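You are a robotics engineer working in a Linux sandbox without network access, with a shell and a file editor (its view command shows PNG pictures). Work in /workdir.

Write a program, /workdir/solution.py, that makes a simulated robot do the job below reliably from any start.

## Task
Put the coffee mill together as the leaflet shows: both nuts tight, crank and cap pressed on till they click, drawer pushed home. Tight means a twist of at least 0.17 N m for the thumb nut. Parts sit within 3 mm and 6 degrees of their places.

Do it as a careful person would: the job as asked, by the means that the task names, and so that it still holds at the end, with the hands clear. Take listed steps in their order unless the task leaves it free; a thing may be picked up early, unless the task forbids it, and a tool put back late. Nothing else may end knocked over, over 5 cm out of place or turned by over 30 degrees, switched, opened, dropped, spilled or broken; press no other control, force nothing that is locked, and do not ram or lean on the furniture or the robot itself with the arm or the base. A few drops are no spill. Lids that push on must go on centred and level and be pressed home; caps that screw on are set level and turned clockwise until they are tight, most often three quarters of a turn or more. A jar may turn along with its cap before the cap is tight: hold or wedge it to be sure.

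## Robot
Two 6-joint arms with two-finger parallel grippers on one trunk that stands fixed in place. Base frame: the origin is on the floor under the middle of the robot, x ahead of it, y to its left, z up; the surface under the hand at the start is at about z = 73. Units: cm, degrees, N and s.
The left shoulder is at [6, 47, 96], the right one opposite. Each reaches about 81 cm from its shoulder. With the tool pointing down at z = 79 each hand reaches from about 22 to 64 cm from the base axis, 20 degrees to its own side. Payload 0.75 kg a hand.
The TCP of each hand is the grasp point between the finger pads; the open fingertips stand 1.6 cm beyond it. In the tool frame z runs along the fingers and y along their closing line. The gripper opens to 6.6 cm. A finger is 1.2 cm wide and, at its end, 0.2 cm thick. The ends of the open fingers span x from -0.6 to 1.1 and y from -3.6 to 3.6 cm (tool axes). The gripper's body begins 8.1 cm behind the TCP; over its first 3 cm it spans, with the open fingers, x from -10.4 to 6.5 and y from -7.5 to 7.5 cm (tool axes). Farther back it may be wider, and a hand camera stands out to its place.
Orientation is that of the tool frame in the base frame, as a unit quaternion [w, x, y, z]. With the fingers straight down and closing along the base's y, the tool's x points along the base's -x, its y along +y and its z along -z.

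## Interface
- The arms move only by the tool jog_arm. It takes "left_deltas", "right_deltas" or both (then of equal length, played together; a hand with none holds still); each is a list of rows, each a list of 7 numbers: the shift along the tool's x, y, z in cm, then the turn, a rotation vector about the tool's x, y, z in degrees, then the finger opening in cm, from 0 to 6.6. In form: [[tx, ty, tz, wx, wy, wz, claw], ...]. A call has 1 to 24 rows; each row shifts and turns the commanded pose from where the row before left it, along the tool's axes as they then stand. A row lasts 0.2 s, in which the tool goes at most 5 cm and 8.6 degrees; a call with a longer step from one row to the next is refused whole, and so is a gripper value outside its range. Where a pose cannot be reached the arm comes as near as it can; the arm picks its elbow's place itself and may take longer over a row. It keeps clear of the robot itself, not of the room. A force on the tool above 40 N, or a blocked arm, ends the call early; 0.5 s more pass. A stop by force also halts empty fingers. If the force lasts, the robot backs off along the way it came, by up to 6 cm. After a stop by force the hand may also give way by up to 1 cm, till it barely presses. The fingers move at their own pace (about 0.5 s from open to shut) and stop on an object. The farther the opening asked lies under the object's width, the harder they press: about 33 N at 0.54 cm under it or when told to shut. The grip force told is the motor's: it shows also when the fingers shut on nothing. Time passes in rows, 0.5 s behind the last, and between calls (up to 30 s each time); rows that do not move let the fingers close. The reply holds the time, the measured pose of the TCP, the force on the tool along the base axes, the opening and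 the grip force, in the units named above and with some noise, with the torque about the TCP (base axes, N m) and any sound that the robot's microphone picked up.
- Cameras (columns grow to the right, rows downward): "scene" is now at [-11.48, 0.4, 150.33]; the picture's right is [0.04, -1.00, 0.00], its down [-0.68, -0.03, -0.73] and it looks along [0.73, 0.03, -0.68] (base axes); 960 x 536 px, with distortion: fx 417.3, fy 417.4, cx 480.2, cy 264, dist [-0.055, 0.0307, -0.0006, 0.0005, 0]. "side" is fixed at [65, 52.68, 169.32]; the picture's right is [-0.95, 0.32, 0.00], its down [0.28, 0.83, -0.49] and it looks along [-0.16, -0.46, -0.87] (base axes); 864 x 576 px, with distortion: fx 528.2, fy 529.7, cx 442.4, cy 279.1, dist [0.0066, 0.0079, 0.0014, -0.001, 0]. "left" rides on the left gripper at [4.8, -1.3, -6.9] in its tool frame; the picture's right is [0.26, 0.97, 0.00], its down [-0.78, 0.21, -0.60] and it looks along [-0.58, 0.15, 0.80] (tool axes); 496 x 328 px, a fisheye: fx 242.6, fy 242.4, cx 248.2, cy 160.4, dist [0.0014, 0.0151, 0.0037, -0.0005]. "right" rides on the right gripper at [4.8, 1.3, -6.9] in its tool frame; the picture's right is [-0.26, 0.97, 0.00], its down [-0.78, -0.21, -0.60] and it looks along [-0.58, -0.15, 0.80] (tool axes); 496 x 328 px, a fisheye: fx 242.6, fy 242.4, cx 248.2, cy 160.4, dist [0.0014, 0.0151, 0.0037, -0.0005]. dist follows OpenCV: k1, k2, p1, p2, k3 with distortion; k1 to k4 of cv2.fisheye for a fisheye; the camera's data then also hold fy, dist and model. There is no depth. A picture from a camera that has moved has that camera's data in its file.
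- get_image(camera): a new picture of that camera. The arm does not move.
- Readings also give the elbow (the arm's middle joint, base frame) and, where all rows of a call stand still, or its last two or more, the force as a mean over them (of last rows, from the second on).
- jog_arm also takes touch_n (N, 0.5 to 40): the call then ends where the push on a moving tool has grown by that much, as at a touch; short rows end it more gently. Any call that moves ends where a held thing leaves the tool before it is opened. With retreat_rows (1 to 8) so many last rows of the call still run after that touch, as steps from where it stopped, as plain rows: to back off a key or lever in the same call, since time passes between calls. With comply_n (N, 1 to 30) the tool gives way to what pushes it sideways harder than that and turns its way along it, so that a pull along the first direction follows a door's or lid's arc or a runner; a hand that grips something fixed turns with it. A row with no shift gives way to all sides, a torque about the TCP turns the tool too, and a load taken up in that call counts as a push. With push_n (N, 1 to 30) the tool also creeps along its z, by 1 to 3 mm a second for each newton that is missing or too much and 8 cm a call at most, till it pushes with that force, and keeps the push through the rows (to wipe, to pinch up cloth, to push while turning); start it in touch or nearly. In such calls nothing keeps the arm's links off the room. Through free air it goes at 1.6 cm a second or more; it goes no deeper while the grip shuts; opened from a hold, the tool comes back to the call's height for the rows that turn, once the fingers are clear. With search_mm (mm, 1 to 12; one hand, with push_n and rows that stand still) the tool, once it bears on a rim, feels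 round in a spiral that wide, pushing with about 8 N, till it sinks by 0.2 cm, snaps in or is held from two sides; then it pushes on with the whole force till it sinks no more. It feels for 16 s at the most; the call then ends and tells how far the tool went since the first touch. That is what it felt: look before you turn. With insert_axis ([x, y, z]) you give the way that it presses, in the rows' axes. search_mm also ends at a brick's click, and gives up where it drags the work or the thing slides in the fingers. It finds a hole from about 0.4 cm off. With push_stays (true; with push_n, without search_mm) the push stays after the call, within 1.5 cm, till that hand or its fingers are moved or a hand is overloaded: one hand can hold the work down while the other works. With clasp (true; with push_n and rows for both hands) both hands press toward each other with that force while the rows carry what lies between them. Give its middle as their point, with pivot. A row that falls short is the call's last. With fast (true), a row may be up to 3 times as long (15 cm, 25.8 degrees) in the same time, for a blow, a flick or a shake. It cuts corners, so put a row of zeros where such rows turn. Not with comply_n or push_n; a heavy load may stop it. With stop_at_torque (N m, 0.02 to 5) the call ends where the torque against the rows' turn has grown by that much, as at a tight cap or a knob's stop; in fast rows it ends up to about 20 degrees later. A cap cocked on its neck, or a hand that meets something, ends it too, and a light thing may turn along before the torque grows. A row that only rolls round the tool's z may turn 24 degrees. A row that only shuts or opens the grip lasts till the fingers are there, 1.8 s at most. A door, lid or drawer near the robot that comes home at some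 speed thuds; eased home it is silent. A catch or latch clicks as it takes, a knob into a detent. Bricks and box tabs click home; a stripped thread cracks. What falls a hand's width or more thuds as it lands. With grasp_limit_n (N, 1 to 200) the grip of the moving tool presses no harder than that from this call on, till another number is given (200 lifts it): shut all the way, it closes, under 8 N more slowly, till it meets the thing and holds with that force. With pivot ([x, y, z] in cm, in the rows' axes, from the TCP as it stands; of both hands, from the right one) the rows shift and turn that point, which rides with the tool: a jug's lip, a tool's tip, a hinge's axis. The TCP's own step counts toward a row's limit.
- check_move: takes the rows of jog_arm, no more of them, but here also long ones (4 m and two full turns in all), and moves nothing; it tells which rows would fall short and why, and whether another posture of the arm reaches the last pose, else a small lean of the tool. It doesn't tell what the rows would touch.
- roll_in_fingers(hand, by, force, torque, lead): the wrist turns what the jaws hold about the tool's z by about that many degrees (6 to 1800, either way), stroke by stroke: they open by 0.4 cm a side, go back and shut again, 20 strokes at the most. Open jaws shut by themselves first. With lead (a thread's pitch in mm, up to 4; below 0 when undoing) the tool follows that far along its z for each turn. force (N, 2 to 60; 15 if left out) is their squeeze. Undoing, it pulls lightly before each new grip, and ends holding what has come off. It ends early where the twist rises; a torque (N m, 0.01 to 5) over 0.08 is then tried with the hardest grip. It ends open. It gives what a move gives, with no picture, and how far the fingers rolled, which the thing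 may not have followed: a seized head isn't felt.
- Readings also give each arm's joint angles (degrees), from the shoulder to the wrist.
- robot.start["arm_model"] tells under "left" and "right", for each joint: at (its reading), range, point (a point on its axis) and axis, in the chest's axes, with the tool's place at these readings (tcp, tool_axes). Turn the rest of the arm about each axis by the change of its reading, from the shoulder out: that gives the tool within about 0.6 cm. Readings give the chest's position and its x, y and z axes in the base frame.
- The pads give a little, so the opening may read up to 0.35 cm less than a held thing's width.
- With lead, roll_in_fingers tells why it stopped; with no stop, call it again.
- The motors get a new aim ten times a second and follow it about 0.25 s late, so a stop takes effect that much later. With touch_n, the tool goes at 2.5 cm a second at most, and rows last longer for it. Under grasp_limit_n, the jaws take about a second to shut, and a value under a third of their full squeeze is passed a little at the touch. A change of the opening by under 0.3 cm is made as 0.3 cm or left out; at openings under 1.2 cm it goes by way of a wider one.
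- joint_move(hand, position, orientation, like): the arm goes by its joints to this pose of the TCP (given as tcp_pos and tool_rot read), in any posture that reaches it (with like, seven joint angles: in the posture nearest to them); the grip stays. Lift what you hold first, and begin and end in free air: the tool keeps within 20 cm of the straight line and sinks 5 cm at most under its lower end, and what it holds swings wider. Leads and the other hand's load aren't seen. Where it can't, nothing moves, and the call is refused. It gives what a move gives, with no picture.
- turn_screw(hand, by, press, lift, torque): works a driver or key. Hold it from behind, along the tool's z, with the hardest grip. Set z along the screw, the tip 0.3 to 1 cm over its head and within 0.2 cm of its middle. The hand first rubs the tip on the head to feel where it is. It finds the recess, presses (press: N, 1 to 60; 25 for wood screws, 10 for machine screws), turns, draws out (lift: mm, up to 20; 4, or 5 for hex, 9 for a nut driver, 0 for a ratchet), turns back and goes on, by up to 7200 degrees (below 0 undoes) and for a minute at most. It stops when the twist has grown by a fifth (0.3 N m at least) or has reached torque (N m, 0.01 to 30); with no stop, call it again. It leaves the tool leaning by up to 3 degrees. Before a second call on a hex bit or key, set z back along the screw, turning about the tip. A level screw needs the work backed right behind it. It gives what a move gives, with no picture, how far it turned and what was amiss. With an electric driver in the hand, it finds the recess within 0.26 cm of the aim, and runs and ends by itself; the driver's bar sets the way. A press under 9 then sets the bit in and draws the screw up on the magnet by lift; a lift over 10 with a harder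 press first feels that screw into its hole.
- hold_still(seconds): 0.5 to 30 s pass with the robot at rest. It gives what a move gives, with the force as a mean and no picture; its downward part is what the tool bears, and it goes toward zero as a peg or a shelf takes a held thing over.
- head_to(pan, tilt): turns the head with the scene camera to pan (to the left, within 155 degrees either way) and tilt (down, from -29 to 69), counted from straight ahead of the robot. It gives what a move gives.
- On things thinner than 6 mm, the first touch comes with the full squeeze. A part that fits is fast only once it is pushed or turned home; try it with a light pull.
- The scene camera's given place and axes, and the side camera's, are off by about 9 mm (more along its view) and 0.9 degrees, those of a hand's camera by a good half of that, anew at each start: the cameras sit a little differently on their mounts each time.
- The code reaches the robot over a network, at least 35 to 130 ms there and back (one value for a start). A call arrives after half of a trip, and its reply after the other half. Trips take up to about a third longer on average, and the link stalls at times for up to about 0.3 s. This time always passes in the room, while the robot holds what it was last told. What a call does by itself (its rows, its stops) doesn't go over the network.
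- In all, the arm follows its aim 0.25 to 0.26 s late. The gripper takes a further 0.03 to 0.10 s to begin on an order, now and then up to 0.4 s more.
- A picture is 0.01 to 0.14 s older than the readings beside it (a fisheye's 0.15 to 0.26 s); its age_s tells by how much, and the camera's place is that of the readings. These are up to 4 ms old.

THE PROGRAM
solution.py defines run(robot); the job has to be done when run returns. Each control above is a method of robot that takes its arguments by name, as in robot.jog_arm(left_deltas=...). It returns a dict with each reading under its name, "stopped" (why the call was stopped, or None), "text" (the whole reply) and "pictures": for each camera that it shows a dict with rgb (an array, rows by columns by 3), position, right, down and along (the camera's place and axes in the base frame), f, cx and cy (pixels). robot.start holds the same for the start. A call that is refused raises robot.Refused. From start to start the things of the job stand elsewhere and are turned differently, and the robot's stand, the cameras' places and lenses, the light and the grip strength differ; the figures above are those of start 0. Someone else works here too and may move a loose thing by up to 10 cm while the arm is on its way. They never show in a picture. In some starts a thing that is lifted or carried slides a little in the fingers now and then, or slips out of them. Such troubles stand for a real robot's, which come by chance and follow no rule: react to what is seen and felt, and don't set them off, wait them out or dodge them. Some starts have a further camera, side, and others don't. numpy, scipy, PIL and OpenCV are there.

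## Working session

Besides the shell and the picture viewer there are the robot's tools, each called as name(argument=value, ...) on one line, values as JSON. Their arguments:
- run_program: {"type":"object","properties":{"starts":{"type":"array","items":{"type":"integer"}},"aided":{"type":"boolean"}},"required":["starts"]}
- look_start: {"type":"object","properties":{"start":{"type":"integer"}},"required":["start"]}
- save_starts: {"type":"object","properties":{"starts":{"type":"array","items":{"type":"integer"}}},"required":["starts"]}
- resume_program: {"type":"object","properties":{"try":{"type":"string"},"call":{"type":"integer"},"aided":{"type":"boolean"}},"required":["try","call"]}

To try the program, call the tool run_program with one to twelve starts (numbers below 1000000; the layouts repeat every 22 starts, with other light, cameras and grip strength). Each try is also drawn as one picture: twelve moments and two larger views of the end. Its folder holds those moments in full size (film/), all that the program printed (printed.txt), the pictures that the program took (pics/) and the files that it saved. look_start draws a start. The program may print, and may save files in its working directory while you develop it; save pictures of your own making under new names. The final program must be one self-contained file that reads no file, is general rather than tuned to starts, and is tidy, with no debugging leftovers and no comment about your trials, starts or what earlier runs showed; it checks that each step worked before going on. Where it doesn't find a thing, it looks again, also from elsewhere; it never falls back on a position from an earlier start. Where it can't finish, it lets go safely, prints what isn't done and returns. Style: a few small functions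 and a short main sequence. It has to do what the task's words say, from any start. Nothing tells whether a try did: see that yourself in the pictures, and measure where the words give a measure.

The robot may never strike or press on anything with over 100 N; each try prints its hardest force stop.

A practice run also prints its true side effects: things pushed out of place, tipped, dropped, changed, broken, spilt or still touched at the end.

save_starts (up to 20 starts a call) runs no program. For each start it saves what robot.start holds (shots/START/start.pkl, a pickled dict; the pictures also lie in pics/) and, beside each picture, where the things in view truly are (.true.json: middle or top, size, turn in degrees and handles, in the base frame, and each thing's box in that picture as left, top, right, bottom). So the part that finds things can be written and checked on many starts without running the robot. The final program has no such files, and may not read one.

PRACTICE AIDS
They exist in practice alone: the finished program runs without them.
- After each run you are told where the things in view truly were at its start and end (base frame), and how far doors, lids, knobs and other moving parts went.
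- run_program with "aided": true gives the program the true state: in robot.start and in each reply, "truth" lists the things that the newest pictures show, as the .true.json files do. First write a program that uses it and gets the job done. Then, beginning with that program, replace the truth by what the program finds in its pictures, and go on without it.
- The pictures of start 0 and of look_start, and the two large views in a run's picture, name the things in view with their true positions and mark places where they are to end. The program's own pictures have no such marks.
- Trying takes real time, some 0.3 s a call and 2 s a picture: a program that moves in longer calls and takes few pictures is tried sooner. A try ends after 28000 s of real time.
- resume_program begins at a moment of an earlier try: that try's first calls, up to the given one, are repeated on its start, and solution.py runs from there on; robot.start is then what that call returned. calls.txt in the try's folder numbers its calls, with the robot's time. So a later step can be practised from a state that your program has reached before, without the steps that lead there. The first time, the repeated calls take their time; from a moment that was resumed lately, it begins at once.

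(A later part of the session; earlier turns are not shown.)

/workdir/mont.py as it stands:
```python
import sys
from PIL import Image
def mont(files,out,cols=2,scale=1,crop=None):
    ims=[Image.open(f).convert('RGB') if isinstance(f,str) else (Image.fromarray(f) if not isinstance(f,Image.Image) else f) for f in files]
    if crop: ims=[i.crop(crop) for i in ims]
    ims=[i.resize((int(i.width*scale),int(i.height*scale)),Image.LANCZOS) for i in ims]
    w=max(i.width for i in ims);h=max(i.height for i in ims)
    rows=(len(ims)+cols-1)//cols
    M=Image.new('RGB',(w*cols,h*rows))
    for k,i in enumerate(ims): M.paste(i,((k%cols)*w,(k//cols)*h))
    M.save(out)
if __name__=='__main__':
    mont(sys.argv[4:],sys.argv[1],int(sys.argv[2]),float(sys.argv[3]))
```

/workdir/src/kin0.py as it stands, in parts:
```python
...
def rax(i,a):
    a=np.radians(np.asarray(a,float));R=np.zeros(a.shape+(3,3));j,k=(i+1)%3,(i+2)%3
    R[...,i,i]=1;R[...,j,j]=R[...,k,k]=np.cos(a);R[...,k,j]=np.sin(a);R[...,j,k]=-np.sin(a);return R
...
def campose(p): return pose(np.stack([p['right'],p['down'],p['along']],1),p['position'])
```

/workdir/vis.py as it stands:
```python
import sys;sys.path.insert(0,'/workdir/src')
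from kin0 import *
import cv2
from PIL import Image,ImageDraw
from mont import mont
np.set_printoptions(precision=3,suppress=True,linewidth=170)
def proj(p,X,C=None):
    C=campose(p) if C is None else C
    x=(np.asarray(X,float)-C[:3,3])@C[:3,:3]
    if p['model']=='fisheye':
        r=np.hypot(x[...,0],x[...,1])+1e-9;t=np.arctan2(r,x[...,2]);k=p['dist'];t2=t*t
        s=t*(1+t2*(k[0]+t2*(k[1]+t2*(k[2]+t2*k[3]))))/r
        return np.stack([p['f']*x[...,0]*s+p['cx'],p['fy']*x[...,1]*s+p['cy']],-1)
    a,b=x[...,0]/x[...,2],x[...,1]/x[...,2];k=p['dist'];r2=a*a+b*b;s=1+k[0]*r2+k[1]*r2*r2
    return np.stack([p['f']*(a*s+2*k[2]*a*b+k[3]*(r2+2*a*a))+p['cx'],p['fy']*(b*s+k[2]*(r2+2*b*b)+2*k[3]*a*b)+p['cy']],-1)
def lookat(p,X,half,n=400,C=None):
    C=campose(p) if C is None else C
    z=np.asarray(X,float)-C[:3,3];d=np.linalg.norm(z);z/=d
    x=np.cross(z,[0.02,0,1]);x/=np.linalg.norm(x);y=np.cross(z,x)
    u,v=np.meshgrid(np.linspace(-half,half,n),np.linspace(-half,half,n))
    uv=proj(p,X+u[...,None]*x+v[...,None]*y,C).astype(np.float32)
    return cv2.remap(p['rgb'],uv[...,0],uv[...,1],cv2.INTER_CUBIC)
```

View /workdir/v/b.png

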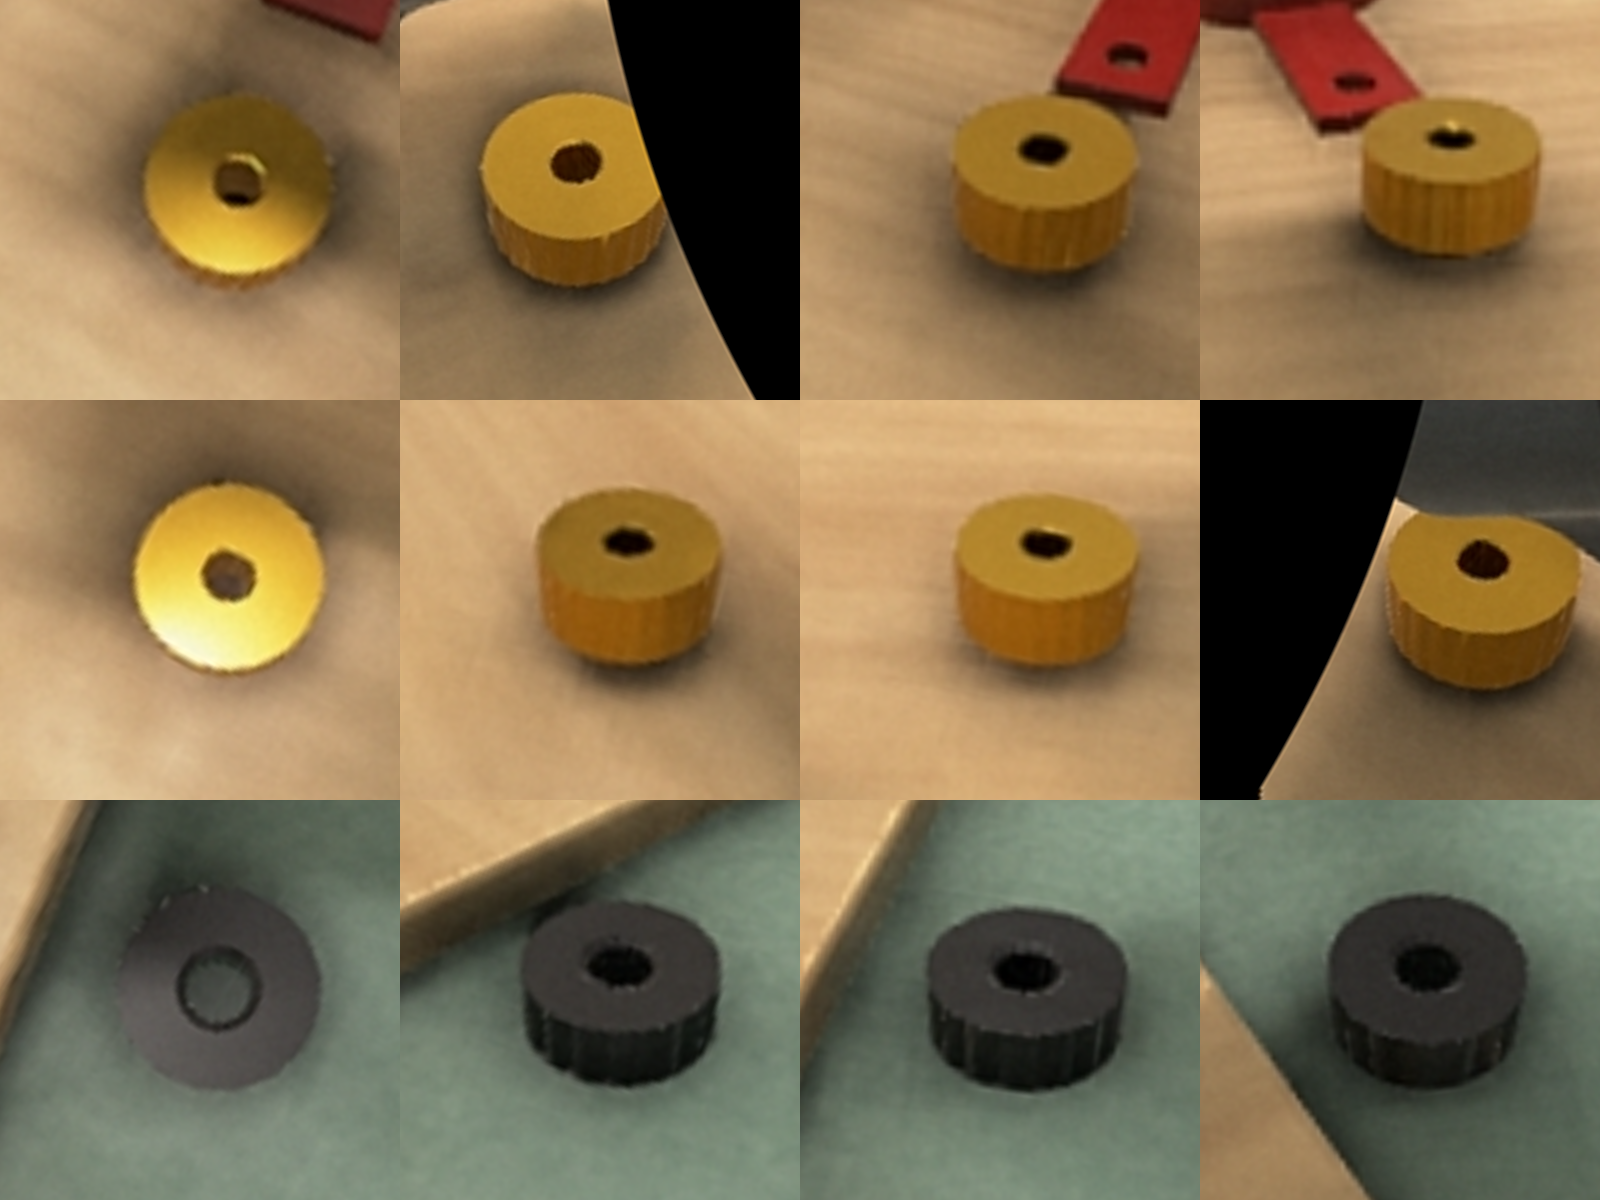

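View /workdir/v/a.png

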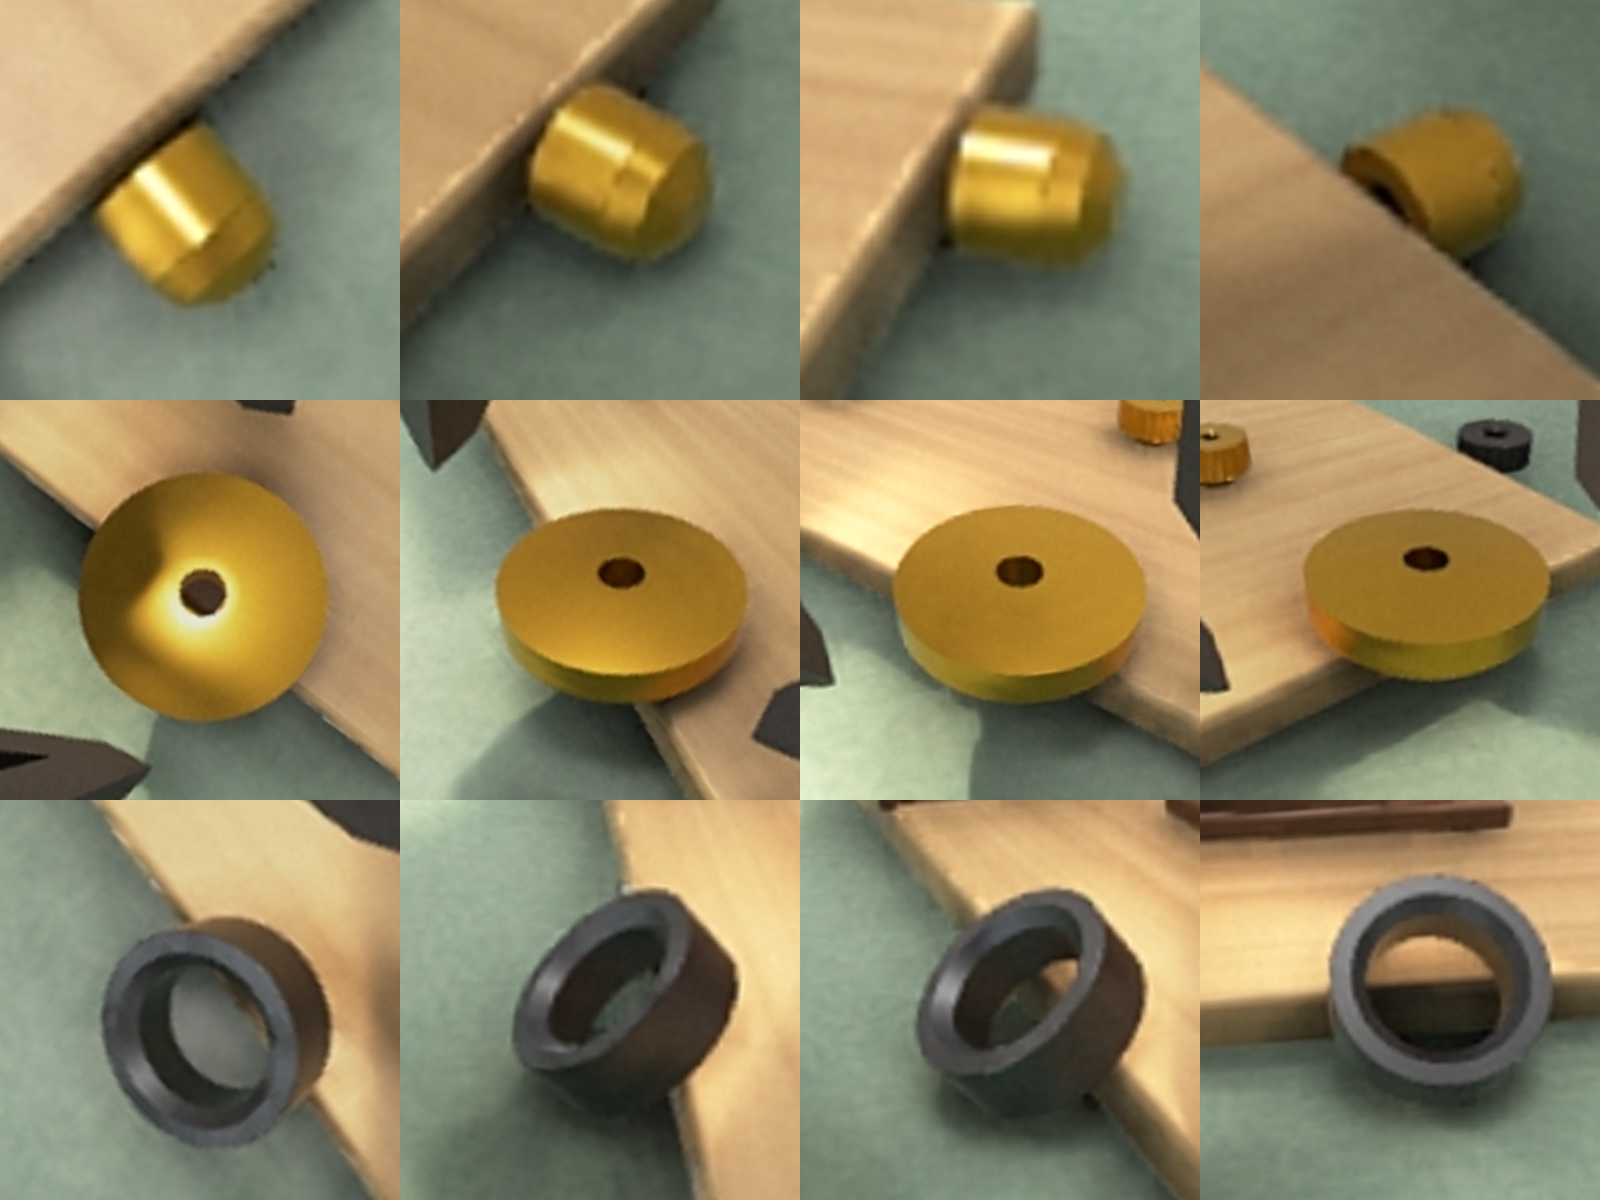

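```bash
cd /workdir; python3 - <<'E'
from vis import *
def get(run,nm,idx=None):
    D=pickle.load(open(f'runs/{run}/log.pkl','rb'));ims=[]
    for e in D['log']:
        if nm not in e['tag']:continue
        C=campose(e['pic'])
        t=min([t for t in D['truth'] if t['name']==e['tag']],key=lambda t:np.linalg.norm(np.array(t['centre'])-C[:3,3]))
        ims.append(lookat(e['pic'],np.array(t['centre']),max(t['size'])*.55+1.2,380))
    return ims if idx is None else [ims[i] for i in idx]
mont(get('005_start7','nut',[4,5,6,7])+get('005_start2','collar')+get('005_start7','lid')+get('005_start2','cap'),'v/a.png',4)
mont(get('005_start2','crank')+get('005_start0','crank')+get('005_start0','spindle')+get('005_start0','hopper')[4:],'v/b.png',4)
mont(get('005_start0','drawer')+get('005_start0','box'),'v/c.png',4)
E
```

```text
(no output)
```

View /workdir/v/a.png

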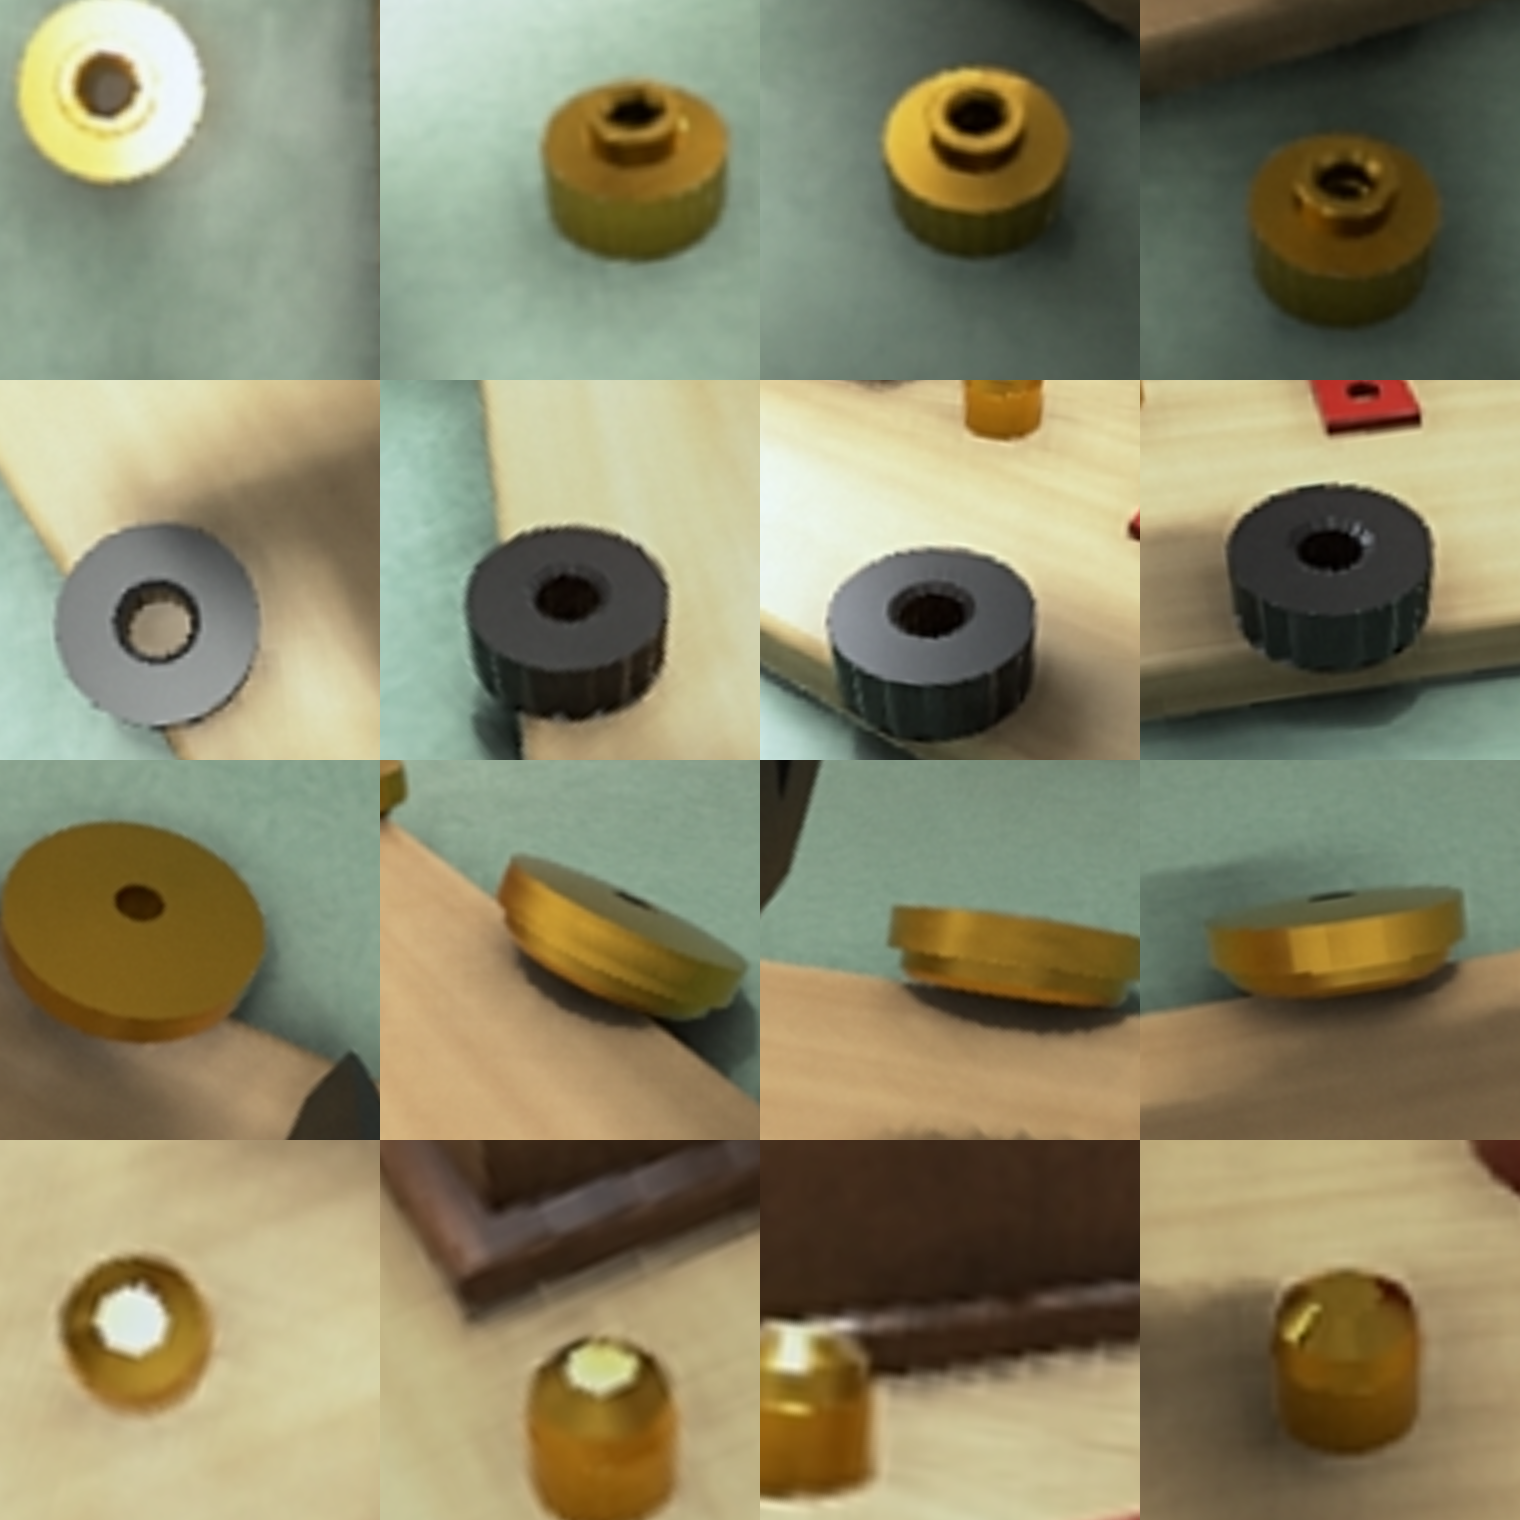

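View /workdir/v/b.png

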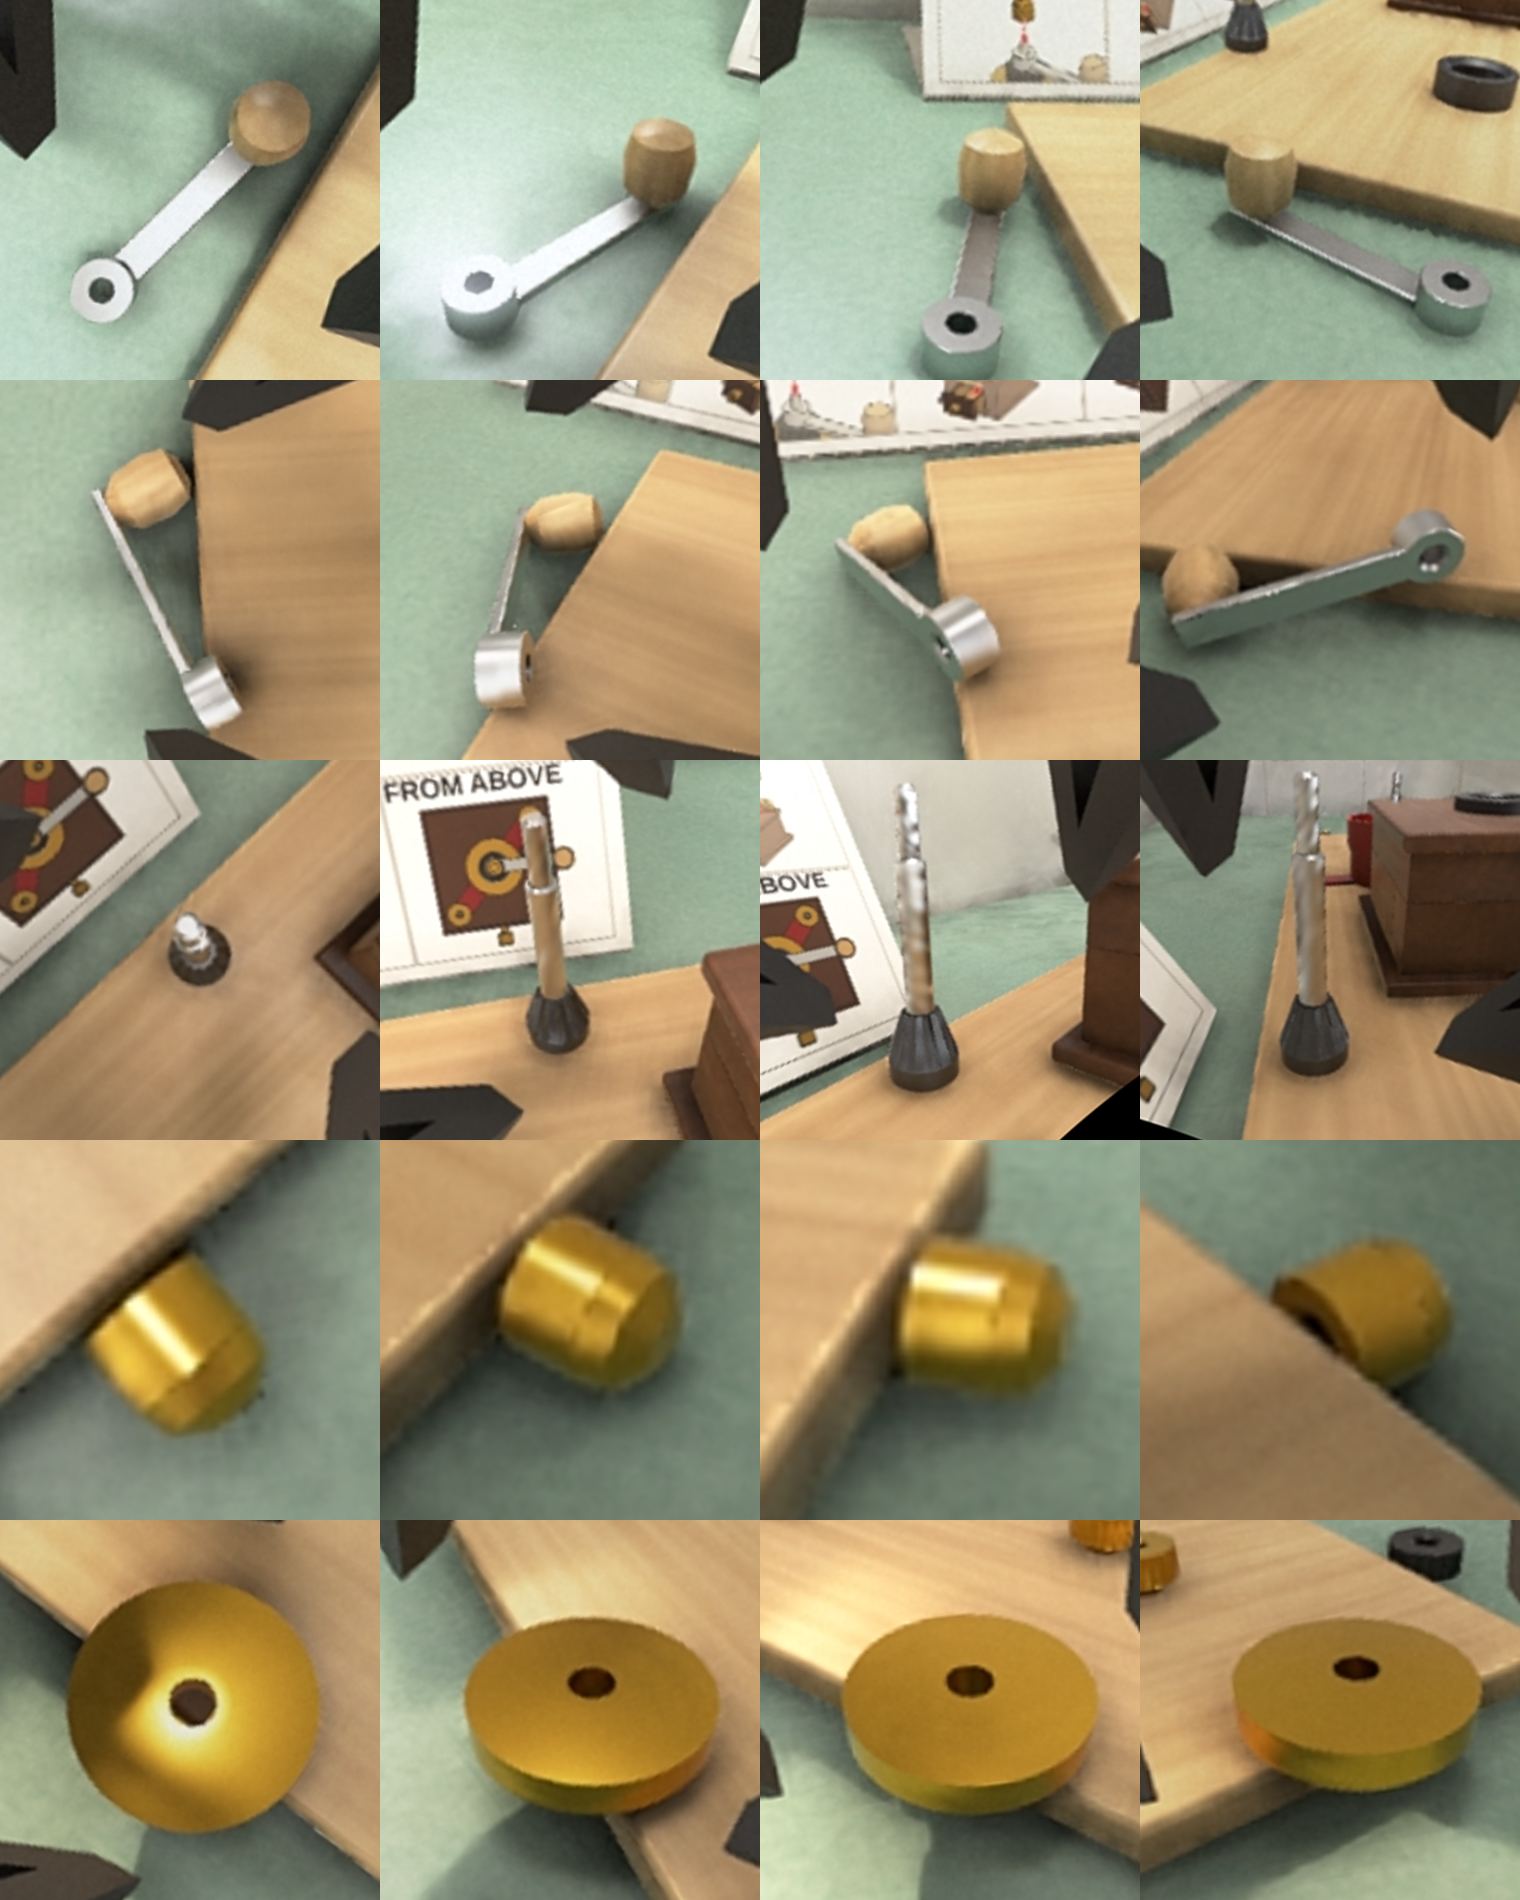

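View /workdir/v/c.png

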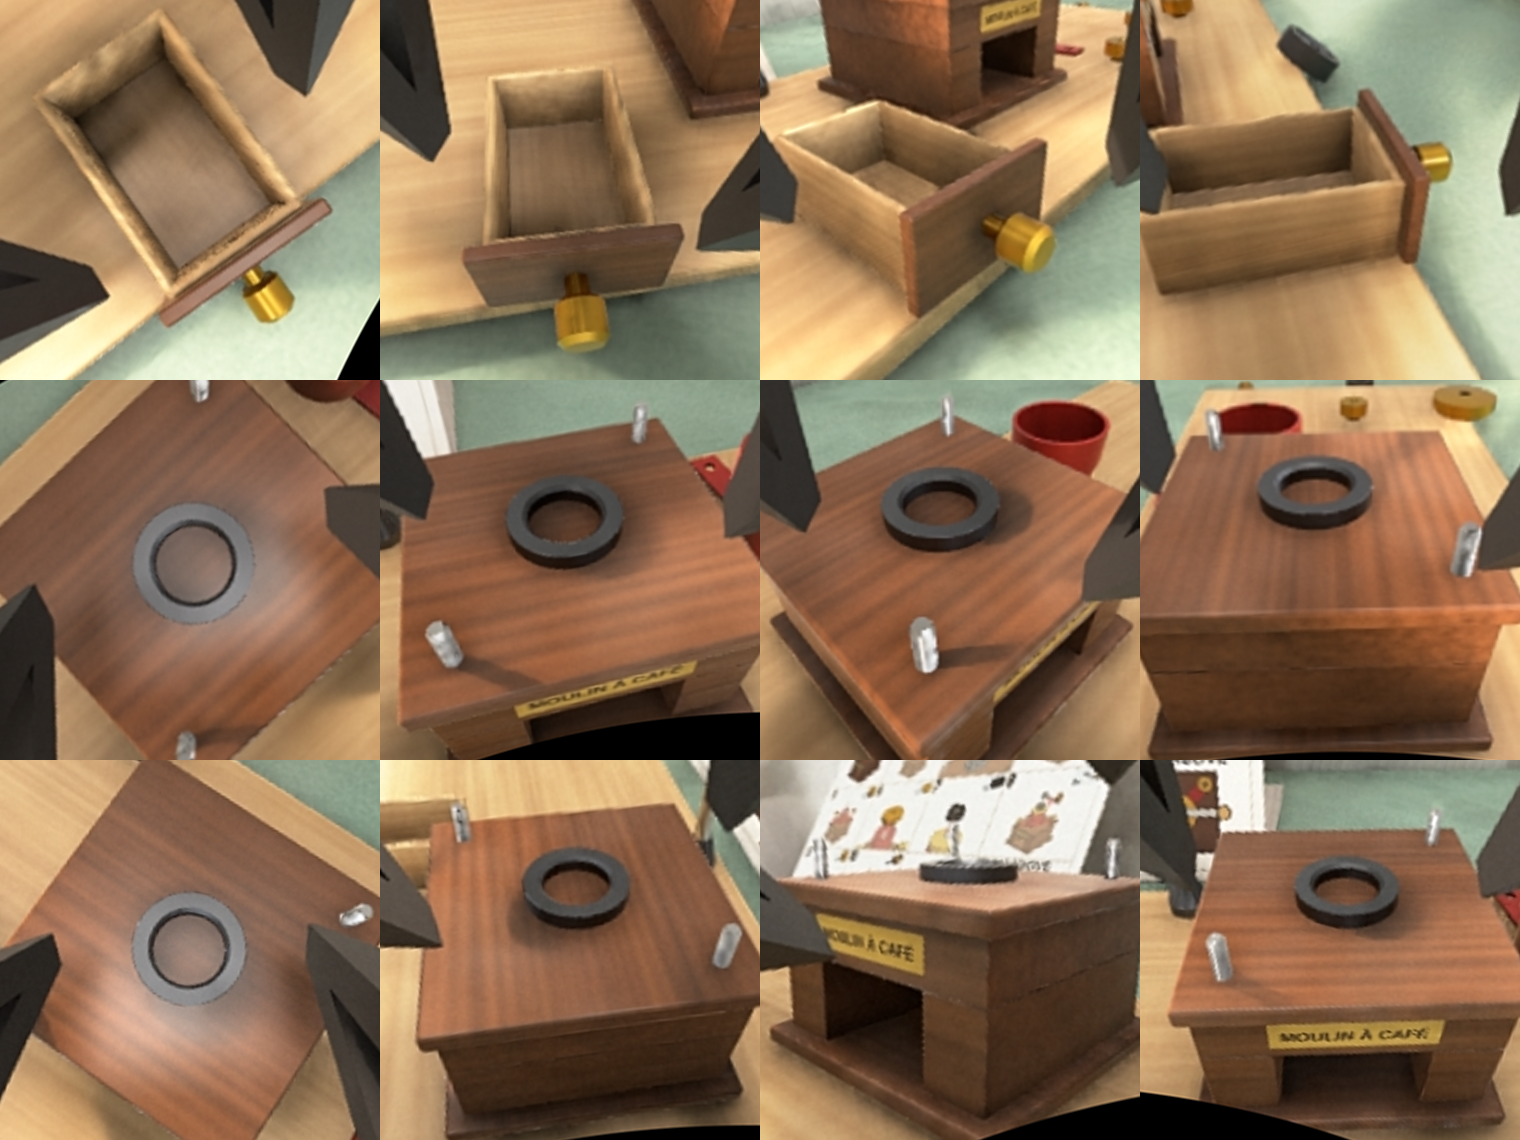

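```bash
cd /workdir; python3 - <<'E'
from vis import *
def get(run,nm,off=(0,0,0),half=None):
    D=pickle.load(open(f'runs/{run}/log.pkl','rb'));ims=[]
    for e in D['log']:
        if nm not in e['tag']:continue
        C=campose(e['pic'])
        t=min([t for t in D['truth'] if t['name']==e['tag']],key=lambda t:np.linalg.norm(np.array(t['centre'])-C[:3,3]))
        ims.append(lookat(e['pic'],np.array(t['centre'])+rax(2,t['yaw'])@off,half or max(t['size'])*.5,300))
    return ims
mont(get('005_start0','bean')+get('005_start2','crank',(-3.7,0,-.5),2.2)+get('005_start2','spindle',(0,0,3.5),2.6)+get('005_start7','spindle',(0,0,3.5),2.6),'v/a.png',4)
E
```

```text
(no output)
```

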